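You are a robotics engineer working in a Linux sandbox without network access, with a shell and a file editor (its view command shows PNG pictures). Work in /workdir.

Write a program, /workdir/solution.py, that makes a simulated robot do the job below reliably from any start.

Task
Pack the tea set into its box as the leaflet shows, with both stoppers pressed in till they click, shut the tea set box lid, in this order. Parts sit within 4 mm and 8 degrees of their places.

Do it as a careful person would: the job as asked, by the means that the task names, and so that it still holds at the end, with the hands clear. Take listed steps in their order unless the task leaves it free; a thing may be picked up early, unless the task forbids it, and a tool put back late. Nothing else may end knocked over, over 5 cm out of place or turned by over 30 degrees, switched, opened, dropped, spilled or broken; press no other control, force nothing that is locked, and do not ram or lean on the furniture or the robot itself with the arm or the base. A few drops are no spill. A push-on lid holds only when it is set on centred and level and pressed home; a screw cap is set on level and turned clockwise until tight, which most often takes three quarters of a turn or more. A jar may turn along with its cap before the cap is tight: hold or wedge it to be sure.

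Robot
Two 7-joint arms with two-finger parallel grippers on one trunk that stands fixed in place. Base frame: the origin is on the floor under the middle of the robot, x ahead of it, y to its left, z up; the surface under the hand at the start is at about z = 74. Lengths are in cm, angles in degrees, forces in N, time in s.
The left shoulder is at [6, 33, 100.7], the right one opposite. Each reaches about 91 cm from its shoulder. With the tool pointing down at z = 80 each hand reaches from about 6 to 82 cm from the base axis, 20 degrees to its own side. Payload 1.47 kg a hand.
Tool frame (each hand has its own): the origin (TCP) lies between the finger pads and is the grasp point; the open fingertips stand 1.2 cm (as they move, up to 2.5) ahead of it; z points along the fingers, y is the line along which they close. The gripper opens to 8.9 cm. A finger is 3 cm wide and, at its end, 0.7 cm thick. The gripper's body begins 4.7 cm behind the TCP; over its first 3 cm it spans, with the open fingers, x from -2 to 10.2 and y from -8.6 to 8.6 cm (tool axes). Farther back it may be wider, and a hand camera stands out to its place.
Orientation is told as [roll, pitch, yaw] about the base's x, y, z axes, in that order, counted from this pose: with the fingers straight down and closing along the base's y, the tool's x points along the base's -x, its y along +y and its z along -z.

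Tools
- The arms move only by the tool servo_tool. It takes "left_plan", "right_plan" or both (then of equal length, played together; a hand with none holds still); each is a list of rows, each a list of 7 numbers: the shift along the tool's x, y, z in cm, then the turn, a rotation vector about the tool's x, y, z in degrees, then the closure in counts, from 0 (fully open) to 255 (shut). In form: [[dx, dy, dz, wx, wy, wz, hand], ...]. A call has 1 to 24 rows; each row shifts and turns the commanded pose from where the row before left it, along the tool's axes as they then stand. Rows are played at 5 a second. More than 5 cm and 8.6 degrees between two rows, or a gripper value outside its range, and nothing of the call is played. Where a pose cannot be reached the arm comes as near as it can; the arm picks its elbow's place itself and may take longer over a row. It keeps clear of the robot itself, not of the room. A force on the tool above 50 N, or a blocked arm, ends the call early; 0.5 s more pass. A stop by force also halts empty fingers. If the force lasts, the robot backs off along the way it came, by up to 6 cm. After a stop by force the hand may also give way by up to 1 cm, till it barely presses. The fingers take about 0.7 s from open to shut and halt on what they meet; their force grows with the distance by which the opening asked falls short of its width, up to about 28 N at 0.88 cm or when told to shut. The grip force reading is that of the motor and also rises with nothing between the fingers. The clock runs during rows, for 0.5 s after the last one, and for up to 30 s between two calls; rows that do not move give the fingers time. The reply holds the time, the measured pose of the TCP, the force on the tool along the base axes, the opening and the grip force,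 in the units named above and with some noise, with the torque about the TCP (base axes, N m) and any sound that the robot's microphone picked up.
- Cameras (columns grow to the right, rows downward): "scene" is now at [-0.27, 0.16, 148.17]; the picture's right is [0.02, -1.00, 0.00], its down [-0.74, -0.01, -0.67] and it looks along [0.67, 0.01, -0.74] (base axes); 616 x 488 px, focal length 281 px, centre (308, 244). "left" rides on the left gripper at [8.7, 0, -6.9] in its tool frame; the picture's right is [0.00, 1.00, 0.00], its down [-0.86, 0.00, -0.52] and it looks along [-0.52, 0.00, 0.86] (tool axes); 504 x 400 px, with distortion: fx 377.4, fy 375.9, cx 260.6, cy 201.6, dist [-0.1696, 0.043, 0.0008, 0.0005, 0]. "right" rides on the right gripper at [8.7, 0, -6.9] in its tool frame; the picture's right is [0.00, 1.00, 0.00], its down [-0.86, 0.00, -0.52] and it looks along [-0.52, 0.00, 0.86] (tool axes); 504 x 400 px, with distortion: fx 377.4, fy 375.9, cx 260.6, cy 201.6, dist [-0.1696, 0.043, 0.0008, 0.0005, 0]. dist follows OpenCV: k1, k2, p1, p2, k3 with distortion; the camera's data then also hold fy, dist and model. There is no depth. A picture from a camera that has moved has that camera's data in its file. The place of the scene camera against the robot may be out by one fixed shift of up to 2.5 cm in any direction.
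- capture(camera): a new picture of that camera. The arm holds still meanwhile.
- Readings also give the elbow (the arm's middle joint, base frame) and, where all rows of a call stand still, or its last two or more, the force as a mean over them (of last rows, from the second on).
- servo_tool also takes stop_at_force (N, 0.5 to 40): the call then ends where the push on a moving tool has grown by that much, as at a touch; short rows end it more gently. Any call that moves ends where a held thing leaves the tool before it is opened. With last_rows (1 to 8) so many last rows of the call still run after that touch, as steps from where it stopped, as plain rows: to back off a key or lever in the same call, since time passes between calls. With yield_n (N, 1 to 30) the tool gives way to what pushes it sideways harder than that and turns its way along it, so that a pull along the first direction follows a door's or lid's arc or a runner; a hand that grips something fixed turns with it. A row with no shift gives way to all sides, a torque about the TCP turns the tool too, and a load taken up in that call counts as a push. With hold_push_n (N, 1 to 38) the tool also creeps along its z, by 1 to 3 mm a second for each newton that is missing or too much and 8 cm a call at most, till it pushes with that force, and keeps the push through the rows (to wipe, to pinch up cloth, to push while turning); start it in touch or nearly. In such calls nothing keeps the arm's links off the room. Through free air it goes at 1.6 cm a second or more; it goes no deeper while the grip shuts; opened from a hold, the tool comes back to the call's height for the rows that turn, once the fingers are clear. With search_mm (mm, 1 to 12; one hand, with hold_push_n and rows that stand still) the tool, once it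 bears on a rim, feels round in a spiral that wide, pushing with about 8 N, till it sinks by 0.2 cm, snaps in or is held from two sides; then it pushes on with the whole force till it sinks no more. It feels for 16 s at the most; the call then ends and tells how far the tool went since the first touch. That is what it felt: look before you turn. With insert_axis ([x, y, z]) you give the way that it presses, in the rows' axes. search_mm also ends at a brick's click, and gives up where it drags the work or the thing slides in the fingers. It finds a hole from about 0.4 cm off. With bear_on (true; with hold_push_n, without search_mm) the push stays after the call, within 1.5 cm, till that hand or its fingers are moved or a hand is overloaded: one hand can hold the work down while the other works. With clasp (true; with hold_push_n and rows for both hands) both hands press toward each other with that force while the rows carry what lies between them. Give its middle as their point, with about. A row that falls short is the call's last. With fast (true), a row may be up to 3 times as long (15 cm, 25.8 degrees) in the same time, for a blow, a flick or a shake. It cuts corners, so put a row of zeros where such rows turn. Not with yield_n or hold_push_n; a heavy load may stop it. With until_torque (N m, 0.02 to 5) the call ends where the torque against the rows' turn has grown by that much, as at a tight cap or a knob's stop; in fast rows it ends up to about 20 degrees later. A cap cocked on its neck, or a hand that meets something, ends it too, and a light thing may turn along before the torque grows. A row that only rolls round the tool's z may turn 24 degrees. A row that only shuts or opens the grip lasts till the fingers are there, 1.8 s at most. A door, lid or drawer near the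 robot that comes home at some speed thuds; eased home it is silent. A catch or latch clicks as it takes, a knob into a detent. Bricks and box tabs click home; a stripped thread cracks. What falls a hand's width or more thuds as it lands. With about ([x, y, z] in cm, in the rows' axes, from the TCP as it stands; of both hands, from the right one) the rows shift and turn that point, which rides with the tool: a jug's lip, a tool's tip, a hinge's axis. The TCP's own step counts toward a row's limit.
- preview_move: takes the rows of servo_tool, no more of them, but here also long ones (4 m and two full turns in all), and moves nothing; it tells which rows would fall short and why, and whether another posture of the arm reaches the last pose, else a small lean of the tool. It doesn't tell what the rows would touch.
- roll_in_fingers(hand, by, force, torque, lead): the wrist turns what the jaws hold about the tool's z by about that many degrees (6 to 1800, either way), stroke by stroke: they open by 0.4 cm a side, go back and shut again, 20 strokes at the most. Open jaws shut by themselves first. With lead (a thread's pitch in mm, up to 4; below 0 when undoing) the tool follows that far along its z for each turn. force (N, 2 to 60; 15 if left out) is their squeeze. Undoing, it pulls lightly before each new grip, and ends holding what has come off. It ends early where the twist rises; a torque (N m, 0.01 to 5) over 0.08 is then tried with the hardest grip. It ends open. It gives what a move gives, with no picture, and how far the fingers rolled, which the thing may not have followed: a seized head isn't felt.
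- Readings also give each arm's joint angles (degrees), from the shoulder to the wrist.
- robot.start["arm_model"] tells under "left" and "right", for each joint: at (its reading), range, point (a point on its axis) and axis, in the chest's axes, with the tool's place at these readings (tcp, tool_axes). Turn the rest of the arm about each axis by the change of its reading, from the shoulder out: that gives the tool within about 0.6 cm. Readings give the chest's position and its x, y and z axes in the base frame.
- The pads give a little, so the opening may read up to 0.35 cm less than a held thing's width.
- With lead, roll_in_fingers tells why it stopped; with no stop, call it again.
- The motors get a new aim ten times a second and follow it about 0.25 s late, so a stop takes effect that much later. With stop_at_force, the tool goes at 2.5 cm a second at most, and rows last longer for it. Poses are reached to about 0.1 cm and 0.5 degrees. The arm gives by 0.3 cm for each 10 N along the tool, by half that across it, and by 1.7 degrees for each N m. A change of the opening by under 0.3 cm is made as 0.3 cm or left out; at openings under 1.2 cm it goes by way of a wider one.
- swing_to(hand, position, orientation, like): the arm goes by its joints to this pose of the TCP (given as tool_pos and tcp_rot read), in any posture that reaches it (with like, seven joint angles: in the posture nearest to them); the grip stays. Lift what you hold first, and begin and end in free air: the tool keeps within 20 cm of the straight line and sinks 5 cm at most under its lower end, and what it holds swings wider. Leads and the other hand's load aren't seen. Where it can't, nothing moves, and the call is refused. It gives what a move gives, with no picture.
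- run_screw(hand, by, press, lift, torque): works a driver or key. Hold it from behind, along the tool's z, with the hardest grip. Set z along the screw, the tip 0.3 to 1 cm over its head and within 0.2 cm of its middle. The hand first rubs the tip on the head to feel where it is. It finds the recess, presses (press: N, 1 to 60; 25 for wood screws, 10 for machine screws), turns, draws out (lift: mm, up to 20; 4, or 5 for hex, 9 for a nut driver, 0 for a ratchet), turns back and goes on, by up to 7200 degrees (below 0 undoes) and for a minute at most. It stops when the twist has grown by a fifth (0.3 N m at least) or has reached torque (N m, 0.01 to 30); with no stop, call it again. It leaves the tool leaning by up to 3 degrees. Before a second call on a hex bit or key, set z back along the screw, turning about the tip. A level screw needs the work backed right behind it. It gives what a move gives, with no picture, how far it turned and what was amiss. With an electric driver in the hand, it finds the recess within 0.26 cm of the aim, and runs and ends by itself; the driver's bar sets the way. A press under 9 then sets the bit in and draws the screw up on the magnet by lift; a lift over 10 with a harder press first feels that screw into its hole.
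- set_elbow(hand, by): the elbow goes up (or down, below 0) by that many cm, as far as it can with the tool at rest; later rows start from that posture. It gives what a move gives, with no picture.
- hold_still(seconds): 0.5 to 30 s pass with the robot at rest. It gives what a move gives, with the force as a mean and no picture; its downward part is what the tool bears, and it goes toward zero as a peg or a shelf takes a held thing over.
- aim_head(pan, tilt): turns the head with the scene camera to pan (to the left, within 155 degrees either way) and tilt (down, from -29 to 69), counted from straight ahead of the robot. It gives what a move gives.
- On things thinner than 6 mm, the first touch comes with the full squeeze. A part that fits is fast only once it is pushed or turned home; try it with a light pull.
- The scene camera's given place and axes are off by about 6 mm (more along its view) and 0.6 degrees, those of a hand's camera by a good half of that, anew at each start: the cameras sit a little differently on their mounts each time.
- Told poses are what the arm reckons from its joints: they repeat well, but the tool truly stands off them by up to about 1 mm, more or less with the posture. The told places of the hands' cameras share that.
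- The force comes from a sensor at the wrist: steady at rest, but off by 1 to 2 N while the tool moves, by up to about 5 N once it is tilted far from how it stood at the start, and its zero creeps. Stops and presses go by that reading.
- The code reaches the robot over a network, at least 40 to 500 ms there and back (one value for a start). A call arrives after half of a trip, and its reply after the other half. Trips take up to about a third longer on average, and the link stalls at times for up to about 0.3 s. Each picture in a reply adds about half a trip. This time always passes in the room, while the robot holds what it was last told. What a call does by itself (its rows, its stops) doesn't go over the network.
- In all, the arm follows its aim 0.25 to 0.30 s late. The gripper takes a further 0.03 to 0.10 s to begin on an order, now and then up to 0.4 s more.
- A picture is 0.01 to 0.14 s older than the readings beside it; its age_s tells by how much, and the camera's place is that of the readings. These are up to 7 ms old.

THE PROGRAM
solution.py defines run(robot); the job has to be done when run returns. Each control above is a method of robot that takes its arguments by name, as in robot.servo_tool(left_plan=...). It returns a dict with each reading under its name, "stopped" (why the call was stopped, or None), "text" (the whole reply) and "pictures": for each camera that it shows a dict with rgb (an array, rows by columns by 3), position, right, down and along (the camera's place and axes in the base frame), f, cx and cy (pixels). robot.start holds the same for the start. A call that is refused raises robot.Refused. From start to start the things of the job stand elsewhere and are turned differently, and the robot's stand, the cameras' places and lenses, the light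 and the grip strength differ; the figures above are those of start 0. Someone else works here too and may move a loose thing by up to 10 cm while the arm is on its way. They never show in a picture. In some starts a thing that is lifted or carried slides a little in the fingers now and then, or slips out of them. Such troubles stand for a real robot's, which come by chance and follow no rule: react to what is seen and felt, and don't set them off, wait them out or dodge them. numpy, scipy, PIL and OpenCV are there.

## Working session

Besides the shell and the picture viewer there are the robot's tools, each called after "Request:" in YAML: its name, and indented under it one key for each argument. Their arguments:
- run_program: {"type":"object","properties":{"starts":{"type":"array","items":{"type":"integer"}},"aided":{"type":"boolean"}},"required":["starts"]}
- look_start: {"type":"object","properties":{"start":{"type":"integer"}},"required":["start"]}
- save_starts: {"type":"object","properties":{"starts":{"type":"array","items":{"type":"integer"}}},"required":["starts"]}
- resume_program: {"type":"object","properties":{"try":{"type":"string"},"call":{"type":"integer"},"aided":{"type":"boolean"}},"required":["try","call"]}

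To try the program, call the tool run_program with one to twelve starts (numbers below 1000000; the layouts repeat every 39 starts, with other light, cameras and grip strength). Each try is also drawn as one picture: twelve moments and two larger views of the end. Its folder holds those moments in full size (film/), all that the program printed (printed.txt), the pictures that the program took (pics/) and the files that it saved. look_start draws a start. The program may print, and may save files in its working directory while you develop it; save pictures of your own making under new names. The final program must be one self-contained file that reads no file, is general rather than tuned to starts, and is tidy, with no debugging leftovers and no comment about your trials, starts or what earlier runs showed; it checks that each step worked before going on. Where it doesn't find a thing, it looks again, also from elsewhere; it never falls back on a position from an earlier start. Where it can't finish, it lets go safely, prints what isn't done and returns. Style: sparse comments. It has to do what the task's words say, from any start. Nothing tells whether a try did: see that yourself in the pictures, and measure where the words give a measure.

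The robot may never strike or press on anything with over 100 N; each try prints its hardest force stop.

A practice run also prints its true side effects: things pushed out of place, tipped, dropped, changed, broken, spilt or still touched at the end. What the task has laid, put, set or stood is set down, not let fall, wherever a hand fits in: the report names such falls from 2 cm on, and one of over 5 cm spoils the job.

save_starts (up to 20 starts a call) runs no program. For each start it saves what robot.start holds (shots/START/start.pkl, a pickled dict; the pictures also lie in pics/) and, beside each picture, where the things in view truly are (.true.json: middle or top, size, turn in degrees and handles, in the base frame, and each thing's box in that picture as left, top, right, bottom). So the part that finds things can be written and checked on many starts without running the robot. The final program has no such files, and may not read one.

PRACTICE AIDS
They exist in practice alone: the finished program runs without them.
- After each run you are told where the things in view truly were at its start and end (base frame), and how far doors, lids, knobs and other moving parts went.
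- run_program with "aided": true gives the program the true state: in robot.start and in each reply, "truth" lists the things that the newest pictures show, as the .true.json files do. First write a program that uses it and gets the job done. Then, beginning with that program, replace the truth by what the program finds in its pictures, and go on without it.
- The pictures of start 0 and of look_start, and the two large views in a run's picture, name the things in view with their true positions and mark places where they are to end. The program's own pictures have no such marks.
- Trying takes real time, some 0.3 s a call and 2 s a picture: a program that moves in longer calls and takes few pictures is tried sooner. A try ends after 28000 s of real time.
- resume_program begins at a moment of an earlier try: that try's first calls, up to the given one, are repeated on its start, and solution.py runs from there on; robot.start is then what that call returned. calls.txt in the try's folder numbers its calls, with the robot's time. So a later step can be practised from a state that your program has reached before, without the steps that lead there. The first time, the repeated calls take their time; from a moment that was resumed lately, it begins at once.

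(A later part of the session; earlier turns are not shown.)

```bash
cd /workdir/dev; grep -n "^def silhouette" -A22 ../src/c_vision.py; cat > c58b.py <<'E'
from ed import *
sub(A,"""CORK = outline(circle(1.3, 0))      # the end of a stopper's cork, which has the colour of bamboo
""","""CORK = Kind('cork', 'bamboo', WHITE_STOPPER.profile[:2], 3.1, 0, 0, (0.9, 0, 'bamboo'))     # shows when upside down
""")
sub(C,"""        return np.r_[silhouette(view, kind, pose), kind.inner[::2] if facing(view, pose) > 0.6 else NO_EDGES,
                     CORK[::2] if facing(view, pose) < -0.6 and kind in STOPPERS else NO_EDGES]
""","""        if kind in STOPPERS and facing(view, pose) < -0.6:
            return np.r_[silhouette(view, kind, pose), silhouette(view, CORK, pose)]
        return np.r_[silhouette(view, kind, pose), kind.inner[::2] if facing(view, pose) > 0.6 else NO_EDGES]
""")
sub(C,"(-1.6 * (kind in STOPPERS), (0.9, 0, 'bamboo'))","(-1.6 * (kind in STOPPERS), CORK.heart)")
sub(E,"[kind.colour] + ['bamboo'] * (kind in STOPPERS)","[kind.colour] + [CORK.colour] * (kind in STOPPERS)")
E
python3 c58b.py; cd ..; sh dev/build.sh; cd dev; ./py x2.py | grep -v " 47 "; cat > fa2.py <<'E'
from fa import *
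for run,last,kind,level,old,lean,ps,w,views,point in cases('0[4-7]'):
    if kind not in STOPPERS: continue
    w.on_table=lambda p:level;T,m=w.fit_fallen(views,kind,point);c=apply(T,UP*kind.height/2)
    tr=[t for p in ps for t in p['truth'] if t['name'].endswith(kind.name.split()[-1]) and norm(np.array(t['centre'])-point)<7]
    t=min(tr,key=lambda t:norm(np.array(t['centre'])-c),default=None)
    print(run,last,kind.name,'old %.2f/%d new %.2f/%d'%(old,lean,m,lean_of(T)),'z %.1f'%c[2],t and 'true lean %d off %s'%(t['tilt'],(c-t['centre']).round(1)))
E
./py fa2.py
```

```text
95:def silhouette(view, kind, pose, n=56):
96-    """Edge samples of the part's outline as this view sees it, in the part's frame."""
97-    cloud = kind.cloud if lean_of(pose) < 12 else kind.body
98-    pixels = view.project(apply(pose, cloud))
99-    hull = cv2.convexHull(pixels.astype(np.float32), clockwise=True, returnPoints=False)[:, 0]
100-    hull = np.r_[hull, hull[0]]
101-    run = np.r_[0, np.cumsum(norm(np.diff(pixels[hull], axis=0)))]
102-    at = (np.arange(n) + 0.5) * run[-1] / n
103-    i = np.searchsorted(run, at) - 1
104-    a, b = cloud[hull[i]], cloud[hull[i + 1]]
105-    points = a + (b - a) * ((at - run[i]) / (run[i + 1] - run[i]))[:, None]
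106-    real = norm(points[:, :2]) < np.interp(points[:, 2], kind.z, kind.r) + 0.05 if kind.round else (
107-        np.hypot(points[:, 1], points[:, 2] - 1.5) > 1.4)
108-    return np.stack([points, (b - a) / norm(b - a)[:, None]], 1)[real]
109-
110-
111-def on_screen(view, edges, pose):
112-    """Pixels and outward normals of edge samples, for one pose or a stack of them."""
113-    pixels = view.project(apply(pose, edges[:, 0]))
114-    along = view.project(apply(pose, edges[:, 0] + 0.01 * edges[:, 1])) - pixels
115-    return pixels, along[..., ::-1] * [-1, 1] / (norm(along)[..., None] + 1e-9)
116-
117-
84 180 [68.8 33.4 76.2] [68.6 33.  76.2] 0.54
84 90 [69.3 32.8 76. ] [69.1 32.4 76. ] 0.34
84 90 [69.4 32.9 76. ] [69.3 32.6 76. ] 0.26
84 90 [69.4 34.4 76. ] [69.4 34.4 76. ] 0.26
84 90 [68.8 34.5 76. ] [68.6 34.5 76. ] 0.26
106 0 [69.  32.1 74. ] [69.  32.8 74. ] 0.37
106 180 [69.  32.1 76.2] [69.  32.5 76.2] 0.43
048_start141 45 black stopper old 0.07/55 new 0.99/2 z 80.0 None
048_start141 48 black stopper old 0.20/47 new 0.19/47 z 75.7 None
048_start141 81 black stopper old 0.09/90 new 0.16/47 z 75.7 None
048_start141 84 black stopper old 0.06/0 new 0.08/47 z 75.7 None
048_start141 127 black stopper old 0.14/90 new 0.15/47 z 75.7 None
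048_start141 130 black stopper old 0.06/90 new 0.28/47 z 75.7 None
052_start172 61 black stopper old 0.14/90 new 0.16/47 z 75.7 None
052_start172 98 black stopper old 0.04/90 new 0.20/90 z 76.0 None
052_start172 101 black stopper old 0.03/47 new 0.18/47 z 75.7 None
052_start172 104 black stopper old 0.07/90 new 0.20/47 z 75.7 None
052_start172 107 black stopper old 0.01/90 new 0.08/47 z 75.7 None
052_start172 148 black stopper old 0.11/90 new 0.17/90 z 76.0 None
053_start174 39 black stopper old 0.91/31 new 1.18/1 z 78.4 None
053_start174 43 black stopper old 0.71/0 new 0.76/0 z 75.1 None
055_start186 32 white stopper old 0.01/47 new 0.08/90 z 76.0 None
055_start186 35 white stopper old 1.39/0 new 1.39/0 z 75.1 None
055_start186 40 white stopper old 0.01/90 new 0.02/47 z 75.7 None
055_start186 43 white stopper old 0.00/0 new 0.03/90 z 76.0 None
055_start186 46 white stopper old 0.00/0 new 0.00/0 z 75.1 None
057_start188 65 white stopper old 1.30/2 new 1.29/1 z 78.5 None
057_start188 70 white stopper old 0.00/8 new 0.00/7 z 77.6 None
057_start188 73 white stopper old 1.34/1 new 1.34/1 z 78.5 None
057_start188 78 white stopper old 0.00/16 new 0.00/15 z 77.2 None
057_start188 81 white stopper old 0.01/90 new 0.00/0 z 75.1 None
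057_start188 84 white stopper old 0.00/0 new 0.01/90 z 76.0 None
057_start190 51 black stopper old 0.45/149 new 0.45/81 z 77.8 true lean 89 off [ 0.1  0.1 -0.4]
057_start192 48 black stopper old 0.03/90 new 0.22/47 z 75.7 None
057_start192 51 black stopper old 0.03/47 new 0.19/90 z 76.0 None
065_start202 47 black stopper old 0.19/47 new 0.18/47 z 75.7 None
065_start202 50 black stopper old 0.24/47 new 0.24/47 z 75.7 None
073_start261 84 black stopper old 0.34/90 new 0.54/180 z 75.1 None
073_start261 106 black stopper old 0.66/180 new 0.49/47 z 75.7 None
```

```bash
cd /workdir/dev; cat > c58c.py <<'E'
from ed import *
sub(A,"""CORK = Kind('cork', 'bamboo', WHITE_STOPPER.profile[:2], 3.1, 0, 0, (0.9, 0, 'bamboo'))     # shows when upside down
""","""CORK = (0.9, 0, 'bamboo')       # the patch that a stopper shows when it is upside down
""")
sub(C,"""        if kind in STOPPERS and facing(view, pose) < -0.6:
            return np.r_[silhouette(view, kind, pose), silhouette(view, CORK, pose)]
""","")
sub(C,"CORK.heart)","CORK)")
sub(E,"[CORK.colour]","[CORK[2]]")
E
python3 c58c.py; cd ..; sh dev/build.sh; cd dev; ./py fa2.py | grep -v "new 0.[012]"
cat > x3.py <<'E'
# righting for every kind and rest lean at several places
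from replay import *
import time,sys
pk,P=state_at(sys.argv[1],60)
w=pk.world;pl=pk.planner;rng=np.random.default_rng(1)
w.parts=[p for p in w.parts if rng.random()<0.5]
for kind in KINDS:
    if kind in (BLACK_CADDY,BLACK_STOPPER): continue
    for lean in (180,*SIDE_RESTS.get(kind,[])):
        out=[]
        probe=Part(kind,frame((40,0,74)));spots=w.free_spots(probe)
        for spot in spots[::2]:
            turn=frame(turn=rng.uniform(0,360))@frame(turn=(0,lean,0))
            body=apply(turn,kind.body);T=frame(spot-[*body.mean(0)[:2],body[:,2].min()])@turn
            part=Part(kind,T,trust=1);w.parts.append(part);way=pl.righting(part,pk.arms);w.parts.remove(part)
            out.append(None if way is None else round(lean_of(tool_frame(way.put)@inverse(tool_frame(way.take))@T)))
        print(kind.name,lean,out,flush=True)
E
time ./py x3.py 073_start261
```

```text
048_start141 45 black stopper old 0.07/55 new 0.99/2 z 80.0 None
053_start174 39 black stopper old 0.91/31 new 1.18/1 z 78.4 None
053_start174 43 black stopper old 0.71/0 new 0.76/0 z 75.1 None
055_start186 35 white stopper old 1.39/0 new 1.39/0 z 75.1 None
057_start188 65 white stopper old 1.30/2 new 1.29/1 z 78.5 None
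057_start188 73 white stopper old 1.34/1 new 1.34/1 z 78.5 None
057_start190 51 black stopper old 0.45/149 new 0.45/81 z 77.8 true lean 89 off [ 0.1  0.1 -0.4]
073_start261 84 black stopper old 0.34/90 new 0.51/180 z 75.1 None
073_start261 106 black stopper old 0.66/180 new 1.18/180 z 75.1 None
white caddy 180 [90, 90, 90, 90, 70, 70, 70]
white caddy 90 [0, 0, 0, 0, 0, 0, 0]
pitcher 180 [70, 70, 70, 70, 70, 70, 70]
pitcher 96 [0, 20, 0, 0, 0, 70, 20]
pot 180 [90, 90, 90, 90, 90, 70]
white stopper 180 [90, 90, None, 90, 90, 90, 90]
white stopper 47 [0, 0, 0, 0, 0, 0, 20]
white stopper 90 [0, 0, 0, 0, 0, 0, 0]
strainer 180 [90, 90, 90, 90, 90, 90, 90]
pot lid 180 [90, 90, 90, 90, 90, 90, 70]
pot lid 134 [70, 70, 70, 70, 70, 70, 70]
lid rest 180 [90, 90, 90, 90, 70, 70, 90]
lid rest 92 [20, 20, 20, 20, 20, 0, 20]
scoop 180 [90, 90, 90, 90, 90]
tea pet 180 [90, 90, None, 90, 90, 90, 90]
tea pet 98 [0, 20, 20, 70, 20, 20, 70]
cup 180 [90, 90, 90, 90, 90, 70, 70]
real	2m11.790s
user	2m11.715s
sys	0m0.147s
```

```bash
cd /workdir/dev; sh tr.sh 073_start266 192 245 150 | grep -v "swing_along" | head -40; ./py v1.py 073_start266 1 42 43 44 | tail -3; cat > x1.py <<'E'
from replay import *
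import time
pk,P=state_at('073_start266',212)
w=pk.world;pl=pk.planner
print(w.box[:3,3],yaw_of(w.box),w.angle)
for p in w.loose(): print(p.kind.name,p.at.round(2),lean_of(p.pose), p.columns())
part=w.loose(PITCHER)[0];rest=w.loose(REST)[0]
t=time.time();way=pl.righting(part,pk.arms);print(way,time.time()-t)
print(pl.taking_cost(rest,pk.arms))
E
./py x1.py
```

```text
192 300 r take>align>line 2 [70.38 -15.22 83.67] [0. -12.2 45.2] F [0.1 -0.3 0.4] o 6.4 0.0 
193 302 r pack>take>line 7 [70.32 -15.23 80.71] [0. -12.2 45.2] F [0.2 -0.2 0.1] o 6.4 0.1 
194 303 r pack>take>grip 1 [70.31 -15.22 80.72] [0.1 -12.2 45.2] F [0.2 0. 0.2] o 5.25 22.9 
195 305 r pack>take>line 5 [70.31 -15.24 84.7] [0. -12.2 45.2] F [0.1 0. -0.7] o 5.25 23.2 
!! Setback: the right hand did not arrive: stopped (right hand): the held thing left the tool; the commanded pose is now the measured one
197 309 r recover>seek>line 6 [40.2 -24.45 90.68] [-0.1 -12.5 47.2] F [0.3 -0.1 0.1] o 4.22 0.0 
199 313 r travel>go>grip 1 [42.37 -20.78 97.06] [0. 30.8 60.2] F [-0.3 0.2 0.6] o 8.88 0.1 
200 PIC 41 right close_up>look>look
202 PIC 42 right close_up>look>look
205 PIC 43 right close_up>look>look
207 PIC 44 right close_up>look>look
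 ## fit_fallen any_way_up pitcher True match 0.41 lean 96 dir -109 [41.38 -30.75 76.88] from [41.37 -30.95 74.] views 3
 ## note missing pot lid | extra 
 ## seek ('pitcher', ([40.44, -24.16, 78.89]), [('celadon pitcher', [41.4, -30.7, 76.7], 95)])
208 326 r travel>go>grip 1 [42.97 -32.46 87.08] [0.1 0. 134.6] F [-0.1 0. 0.2] o 6.29 0.0 
211 PIC 45 right reach_for>look>look
 judge [('cup', 0.78, 1.0, [0.06, 0.01])]
 ## reach_for ('cup', ([35.76, -34.17, 74.]), 0, 'right', ([35.76, -34.17, 78.21, 30. , 0.]), ([48. , -39. , 78.21, 14.46, 0.]), (0.0), ('true', [-0.0
212 330 r take>align>line 2 [35.76 -34.11 81.25] [0. 0.1 -149.8] F [0.2 0. 0.3] o 6.29 0.1 
213 332 r <genexpr>>stage>take>line 8 [35.79 -34.16 78.26] [0. 0.1 -149.8] F [0.2 -0.1 0.3] o 6.29 0.0 
214 334 r <genexpr>>stage>take>grip 1 [35.79 -34.16 78.28] [0. 0.1 -149.8] F [0.3 -0.3 0.4] o 4.96 23.5 
215 335 r <genexpr>>stage>take>line 5 [35.8 -34.14 82.28] [0. 0.1 -149.8] F [-0.2 0.1 -0.1] o 4.96 23.7 
219 340 r <genexpr>>stage>set_down>line 4 [47.96 -38.98 79.73] [-0.1 0.2 -165.6] F [0.3 -0.3 0.3] o 4.96 23.4 
220 343 r <genexpr>>stage>set_down>line 8 [48.04 -38.98 78.29] [-0.1 0.2 -165.6] F [0.3 -0.1 0.8] o 4.96 23.6 STOP row 8 (right hand): the force on th
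221 344 r release>let_go>grip 1 [48.04 -38.98 78.28] [-0.1 0.2 -165.6] F [0.1 -0.1 0.2] o 6.25 0.0 
222 345 r release>let_go>line 5 [48.02 -38.99 82.29] [-0.1 0.2 -165.6] F [0.1 -0.3 0.2] o 6.25 0.0 
223 PIC 46 right set_down>look>look
 ## note missing pot lid | extra 
225 352 r travel>go>grip 1 [39.65 -22. 98.63] [0.2 30.9 -128.6] F [0.5 -0.3 0.1] o 8.88 0.1 
226 PIC 47 right survey>look>look
 ## note missing pot lid | extra 
228 PIC 48 right survey>look>look
 ## note missing pot lid | extra 
230 PIC 49 right survey>look>look
 ## note missing pot lid | extra 
232 PIC 50 right survey>look>look
 ## note missing pot lid | extra 
238 372 l travel>go>grip 1 [68.76 42.54 89.03] [0. 75. 99.4] F [-0.4 0.4 0.] o 8.84 0.1 
239 PIC 51 left survey>look>look
 ## note missing pot lid | extra 
[54.9   9.14 74.  ] -90.54324122961661 108
cup [37.47 22.02 74.  ] 0.0 [(array([37.47, 22.02, 76.94]), np.float64(2.55))]
white stopper [ 54.24 -16.01  74.  ] 0.0 [(array([ 54.24, -16.01,  76.2 ]), np.float64(2.05))]
black stopper [49.73 35.38 74.  ] 0.0 [(array([49.73, 35.38, 76.2 ]), np.float64(2.05))]
cup [ 63.5  -17.36  74.  ] 0.0 [(array([ 63.5 , -17.36,  76.94]), np.float64(2.55))]
cup [ 35.71 -34.18  74.  ] 0.0 [(array([ 35.71, -34.18,  76.94]), np.float64(2.55))]
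cup [ 56.75 -31.82  74.  ] 0.0 [(array([ 56.75, -31.82,  76.94]), np.float64(2.55))]
lid rest [ 45.78 -31.54  74.  ] 0.0 [(array([ 45.78, -31.54,  76.58]), np.float64(1.68))]
strainer [ 73.27 -23.19  74.  ] 0.0 [(array([ 73.27, -23.19,  76.43]), np.float64(2.97))]
scoop [ 69.26 -30.81  74.  ] 0.0 [(array([ 69.26, -30.81,  75.5 ]), np.float64(1.5)), (array([ 73.61, -30.11,  75.5 ]), np.float64(1.7)), (array([ 71.43, -30.46,  75.5 ]), np.float64(1.7)), (array([ 67.09, -31.15,  75.5 ]), np.float64(1.7)), (array([ 64.92, -31.5 ,  75.5 ]), np.float64(1.7))]
cup [79.43 39.22 74.  ] 0.0 [(array([79.43, 39.22, 76.94]), np.float64(2.55))]
cup [51.99 42.46 74.  ] 0.0 [(array([51.99, 42.46, 76.94]), np.float64(2.55))]
pot [61.97 40.58 74.  ] 0.0 [(array([61.97, 40.58, 78.76]), np.float64(3.65)), (array([60.32, 45.04, 78.6 ]), np.float64(1.0)), (array([63.14, 37.39, 78.8 ]), np.float64(1.0))]
tea pet [40.05 38.3  74.  ] 0.0 [(array([40.05, 38.3 , 76.44]), np.float64(2.03))]
pitcher [ 42.24 -28.29  77.16] 96.00000000000001 [(array([ 41.34, -30.88,  79.92]), np.float64(3.5304418672275655))]
None 0.18795466423034668
inf
```

View /workdir/dev/v.png

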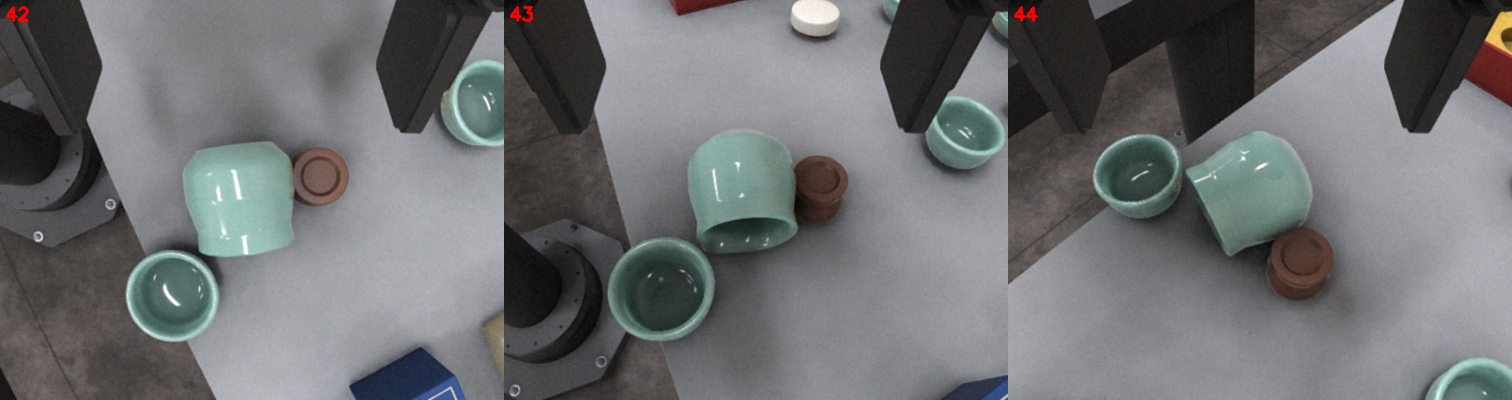

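```bash
cd /workdir/dev; cat > c59.py <<'E'
from ed import *
sub(E,"""        self.mirages = []       # (kind, place) where the fingers found nothing
""","""        self.mirages = []       # (kind, place) where the fingers found nothing
        self.nudge = 0.0        # by how much fingers that reach for one part may push others aside
""")
sub(E,"""                d = points - top
                near = np.minimum(near, np.hypot(np.maximum(np.hypot(d[:, 0], d[:, 1]) - r, 0), np.maximum(d[:, 2], 0)))
""","""                d, r = points - top, r - self.nudge * bool(ignore)
                near = np.minimum(near, np.hypot(np.maximum(np.hypot(d[:, 0], d[:, 1]) - r, 0), np.maximum(d[:, 2], 0)))
""")
sub(G,"""            self.survey(lambda: False)
            raise Mishap(f'the {seat.kind.name} cannot be reached')
""","""            self.survey(lambda: False)
            self.world.nudge = min(self.world.nudge + 0.35, 1.4)
            raise Mishap(f'the {seat.kind.name} cannot be reached')
""")
sub(G,"""        self.world.parts.append(part)
        arm.let_go()
""","""        self.world.parts.append(part)
        self.world.nudge = 0.0
        arm.let_go()
""")
E
python3 c59.py; cd ..; sh dev/build.sh; cd dev; cat >> x1.py <<'E'
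w.parts=[p for p in w.parts if norm(p.at[:2]-[35.7,-34.2])>1]
for n in (0,0.35,0.7,1.05,1.4):
    w.nudge=n;print(n,pl.taking_cost(rest,pk.arms),pl.righting(part,pk.arms))
E
./py x1.py | tail -5; cat ../runs/07[0-3]*/trace.txt ../runs/06[5-9]*/trace.txt | grep -A1 "reach_for>look" | grep judge | python3 -c "
import sys,re,collections
d=collections.defaultdict(list)
for l in sys.stdin:
    m=re.findall(r\"\('([a-z ]+)', ([\d.]+), ([\d.]+)\",l)
    if m:
        k,s,sh=max(m,key=lambda x:float(x[1])); d[k].append(float(s))
for k,v in d.items(): v.sort(); print(k,len(v),v[:8])
"
```

```text
0 inf None
0.35 inf None
0.7 -0.6958480138224603 Way(cost=np.float64(2.0747838858959544), arm=<sol_all.Arm object at 0x7f9aaca71090>, take=array([  40.86,  -32.25,   77.67, -109.16,  -36.  ]), put=array([  41.47,  -24.18,   78.12, -120.  ,   60.  ]), short=0)
1.05 -1.3083480138224615 Way(cost=np.float64(1.2143627123758283), arm=<sol_all.Arm object at 0x7f9aaca71090>, take=array([  41.1 ,  -31.56,   78.2 , -109.16,  -36.  ]), put=array([  41.7 ,  -23.79,   77.34, -120.  ,   60.  ]), short=0)
1.4 -1.920848013822461 Way(cost=np.float64(0.9158046859561704), arm=<sol_all.Arm object at 0x7f9aaca71090>, take=array([ 40.95, -31.99,  77.7 ,  70.84,  60.  ]), put=array([ 41.47, -24.18,  77.84,  60.  , -36.  ]), short=0)
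white caddy 55 [0.73, 0.74, 0.75, 0.8, 0.8, 0.8, 0.8, 0.81]
black caddy 50 [0.69, 0.73, 0.78, 0.8, 0.8, 0.8, 0.81, 0.83]
pitcher 77 [0.71, 0.73, 0.74, 0.76, 0.76, 0.76, 0.77, 0.78]
pot 57 [0.77, 0.77, 0.77, 0.79, 0.79, 0.8, 0.8, 0.8]
white stopper 49 [0.41, 0.66, 0.74, 0.79, 0.81, 0.84, 0.88, 0.89]
black stopper 51 [0.32, 0.39, 0.4, 0.42, 0.46, 0.47, 0.52, 0.55]
strainer 50 [0.72, 0.77, 0.79, 0.8, 0.81, 0.81, 0.81, 0.82]
pot lid 54 [0.74, 0.95, 0.95, 0.97, 0.97, 0.97, 0.97, 0.97]
lid rest 50 [0.69, 0.92, 0.94, 0.95, 0.95, 0.95, 0.96, 0.96]
scoop 57 [0.56, 0.57, 0.61, 0.64, 0.73, 0.75, 0.78, 0.78]
tea pet 50 [0.68, 0.75, 0.77, 0.78, 0.79, 0.8, 0.8, 0.8]
cup 288 [0.45, 0.61, 0.77, 0.78, 0.81, 0.81, 0.81, 0.82]
```

```bash
cd /workdir/dev; cat > c60.py <<'E'
from ed import *
sub(E,"r - self.nudge * bool(ignore)","r - self.nudge * bool(ignore) * (1 + part.toppled)")
sub(G,"min(self.world.nudge + 0.35, 1.4)","min(self.world.nudge + 0.35, 1.05)")
sub(G,"""        if (likeness(view, kind, part.pose)[1] < share
                or not any(one.kind is kind and one.score > 0.35 for one in sightings)):
""","""        if (likeness(view, kind, part.pose)[1] < share
                or not any(one.kind is kind and one.score > 0.35 + share / 5 for one in sightings)):
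""")
E
python3 c60.py; cd ..; sh dev/build.sh; cd dev; ./py x1.py | tail -5 | cut -c1-60; sed -n 190,200p ../runs/073_start266/calls.txt | cut -c1-150; sed -n 440,448p ../runs/073_start261/calls.txt | cut -c1-150; grep -n "part.toppled" ../src/e_world.py
```

```text
0 inf None
0.35 -0.6958480138224603 None
0.7 -1.920848013822461 Way(cost=np.float64(2.074783885895954
1.05 -2.5925003749999993 Way(cost=np.float64(1.2143627123758
1.4 -2.5925003749999993 Way(cost=np.float64(0.91580468595617
190 298.0 s swing_to
191 298.1 s capture
192 300.2 s servo_tool
193 302.2 s servo_tool
194 303.2 s servo_tool
195 304.8 s servo_tool
196 307.6 s swing_to
197 309.4 s servo_tool
198 311.6 s swing_to
199 312.8 s servo_tool
200 312.9 s capture
440 749.2 s swing_to
441 750.8 s swing_to
442 751.0 s capture
443 752.7 s servo_tool
444 754.9 s servo_tool
445 756.1 s servo_tool
446 758.0 s servo_tool
447 760.0 s servo_tool
448 761.7 s swing_to
112:                d, r = points - top, r - self.nudge * bool(ignore) * (1 + part.toppled)
133:                    if self.on_table(part.at) and not part.toppled and self.in_view(view, part.at[None])[0]]
136:                     and not within(one.pose[:3, 3], [part for part in self.parts if part.toppled])
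```

```bash
cd /workdir/dev; ./py resume.py 073_start266 211
```

```text
(no output)
```

Request:
resume_program:
  try: "073_start266"
  call: 211
  aided: true

```text
start 266: the program ran to its end; ended at 963 s after 428 calls; force stops 0; side effects: none; picture: runs/074_start266/film.png
truly, at the start (base frame, cm): tea set box middle [55.0, 9.0, 75.8], turned -90.0 degrees; celadon pot middle [61.9, 41.3, 76.4], turned -69.0 degrees; celadon pitcher middle [73.8, -10.8, 76.6], turned 75.0 degrees; celadon strainer middle [73.3, -23.1, 75.2], turned 70.0 degrees; small caddy middle [38.9, 48.1, 76.5], turned -34.0 degrees; small caddy middle [42.5, -15.0, 76.5], turned -31.0 degrees; celadon cup middle [79.6, 39.1, 75.5], turned -129.0 degrees; celadon cup middle [52.1, 42.6, 75.5], turned 103.0 degrees; celadon cup middle [37.8, 22.1, 75.5], turned -37.0 degrees; celadon cup middle [35.9, -33.5, 75.5], turned 115.0 degrees; celadon cup middle [63.5, -17.3, 75.5], turned -167.0 degrees; celadon cup middle [56.8, -31.8, 75.5], turned 41.0 degrees; clay tea pet middle [40.2, 38.3, 75.4], turned 72.0 degrees; clay lid rest middle [45.7, -31.5, 75.3], turned -91.0 degrees; bamboo scoop middle [69.3, -31.0, 74.7], turned 9.0 degrees; caddy stopper middle [50.0, 35.5, 75.1], turned -98.0 degrees
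truly, at the end (base frame, cm): tea set box middle [55.0, 9.0, 75.8], turned -90.0 degrees; celadon pot middle [60.9, 12.6, 77.2], turned -90.0 degrees; celadon pot lid middle [61.1, 11.9, 80.0], turned -88.0 degrees; celadon pitcher middle [61.1, 2.9, 77.4], turned -88.0 degrees; celadon strainer middle [61.1, 2.9, 80.2], turned 80.0 degrees; small caddy middle [61.1, 22.8, 77.3], turned -35.0 degrees; small caddy middle [60.9, -4.7, 77.3], turned -32.0 degrees; celadon cup middle [47.9, 17.9, 77.4], turned 178.0 degrees; celadon cup middle [48.0, 6.0, 77.4], turned 107.0 degrees; celadon cup middle [48.1, 0.2, 77.4], turned -165.0 degrees; celadon cup middle [48.0, 11.9, 77.4], turned 106.0 degrees; bamboo scoop middle [53.7, 8.4, 77.5], turned 90.0 degrees; caddy stopper middle [61.1, 22.8, 80.1], turned -98.0 degrees; caddy stopper middle [60.9, -4.7, 80.1], turned -166.0 degrees; tea set box lid middle [55.0, 9.0, 81.1], turned to -0.0 degrees (shut 0.0, open 108.0); cup box middle [45.5, -49.5, 76.2], turned -87.0 degrees
truly, parts that move: tea set box lid turns from 0 (shut) to 108 (open) degrees: -0 at the start, -0 to -0 on the way, -0 at the end
[16] Setback: the pitcher cannot be reached
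[428] The tea set is packed and the lid is shut.
calls 428 pics 72 cpu 63
```

```bash
cd /workdir/dev; cat > body_261.py <<'E'
def body(pk, w, robot):
    pk.prepare = lambda: None
    w.parts = [p for p in w.parts if p.kind is not BLACK_STOPPER]
    pk.attempt(pk.seek, pk.arms[0], Part(BLACK_STOPPER, frame((71.08, 26.72, 77.94))))
    try: pk.work()
    finally: pk.finish()
E
./py resume.py 073_start261 446 body_261.py
```

```text
(no output)
```

Request:
resume_program:
  try: "073_start261"
  call: 446
  aided: true

```text
start 261: the program ran to its end; ended at 1284 s after 328 calls; force stops 0; side effects: none; picture: runs/075_start261/film.png
truly, at the start (base frame, cm): tea set box middle [43.8, 7.7, 75.8], turned -86.0 degrees; celadon pot middle [52.7, 45.9, 76.4], turned -97.0 degrees; celadon pot lid middle [37.1, 37.1, 75.4], turned -90.0 degrees; celadon strainer middle [60.9, -24.3, 75.2], turned 178.0 degrees; small caddy middle [43.8, 38.5, 76.5], turned 178.0 degrees; small caddy middle [51.2, -25.5, 76.5], turned -152.0 degrees; celadon cup middle [42.5, 47.6, 75.5], turned 67.0 degrees; celadon cup middle [27.6, 34.0, 75.5], turned -33.0 degrees; celadon cup middle [23.2, 4.2, 75.5], turned -115.0 degrees; celadon cup middle [28.4, -35.4, 75.5], turned -35.0 degrees; celadon cup middle [23.1, -12.0, 75.5], turned -171.0 degrees; clay tea pet middle [24.7, 49.0, 75.4], turned 146.0 degrees; clay lid rest middle [42.3, -19.6, 75.3], turned -112.0 degrees; bamboo scoop middle [50.4, -38.9, 74.7], turned -121.0 degrees; caddy stopper middle [33.0, -17.1, 75.1], turned 103.0 degrees; tea set box lid middle [61.7, 8.9, 87.3], turned to 108.0 degrees (shut 0.0, open 108.0)
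truly, at the end (base frame, cm): tea set box middle [43.9, 7.7, 75.8], turned -86.0 degrees; celadon pot middle [49.6, 11.7, 77.2], turned -85.0 degrees; celadon pot lid middle [49.7, 10.9, 80.0], turned -85.0 degrees; celadon pitcher middle [50.4, 2.0, 77.4], turned -84.0 degrees; celadon strainer middle [50.4, 2.0, 80.2], turned -147.0 degrees; small caddy middle [49.0, 21.8, 77.3], turned -163.0 degrees; small caddy middle [50.8, -5.7, 77.3], turned -149.0 degrees; celadon cup middle [36.3, 15.8, 77.4], turned 147.0 degrees; celadon cup middle [36.7, 10.1, 77.4], turned 65.0 degrees; celadon cup middle [37.5, -1.6, 77.4], turned -15.0 degrees; celadon cup middle [37.1, 4.3, 77.4], turned 177.0 degrees; bamboo scoop middle [42.6, 7.1, 77.5], turned -86.0 degrees; caddy stopper middle [49.0, 21.8, 80.1], turned -107.0 degrees; caddy stopper middle [50.8, -5.7, 80.1], turned 106.0 degrees; tea set box lid middle [43.9, 7.7, 81.1], turned to -0.0 degrees (shut 0.0, open 108.0); cup box middle [30.5, -49.5, 76.2], turned -87.0 degrees
truly, parts that move: tea set box lid turns from 0 (shut) to 108 (open) degrees: 108 at the start, -0 to 108 on the way, -0 at the end
[95] Setback: the right hand did not arrive: stopped (right hand): the held thing left the tool; the commanded pose is now the measured one
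[328] The tea set is packed and the lid is shut.
calls 328 pics 60 cpu 38
```

```bash
cd /workdir; sh dev/build.sh final; python3 dev/lint.py | tail -5; cp solution.py dev/bak/final_c60.py; mkdir -p dev/bak/src60; cp src/*.py dev/bak/src60/; head -20 solution.py; grep -c "truth" solution.py
```

```text
once: ['__post_init__']
attr never read: []
undefined: set()
2668 lines; >120: 0 max 120 comments 67
"""Pack the tea set into its box as the leaflet shows, then shut the lid.

Units are cm, degrees and N. A tool state is (x, y, z, heading, tilt): the TCP, the compass
direction of the hand's camera side, and how far the fingers swing up toward that side.
"""
import copy
import itertools
from collections import Counter
from contextlib import contextmanager, suppress
from dataclasses import dataclass, field, replace

import cv2
import numpy as np
from scipy import ndimage
from scipy.optimize import minimize
from scipy.sparse.csgraph import dijkstra
from scipy.spatial.transform import Rotation

TABLE, TABLE_DEPTH = 74.0, 70.0
EDGE_DOUBT = 2.5                # by how much the head may misjudge an edge of the table
0
```

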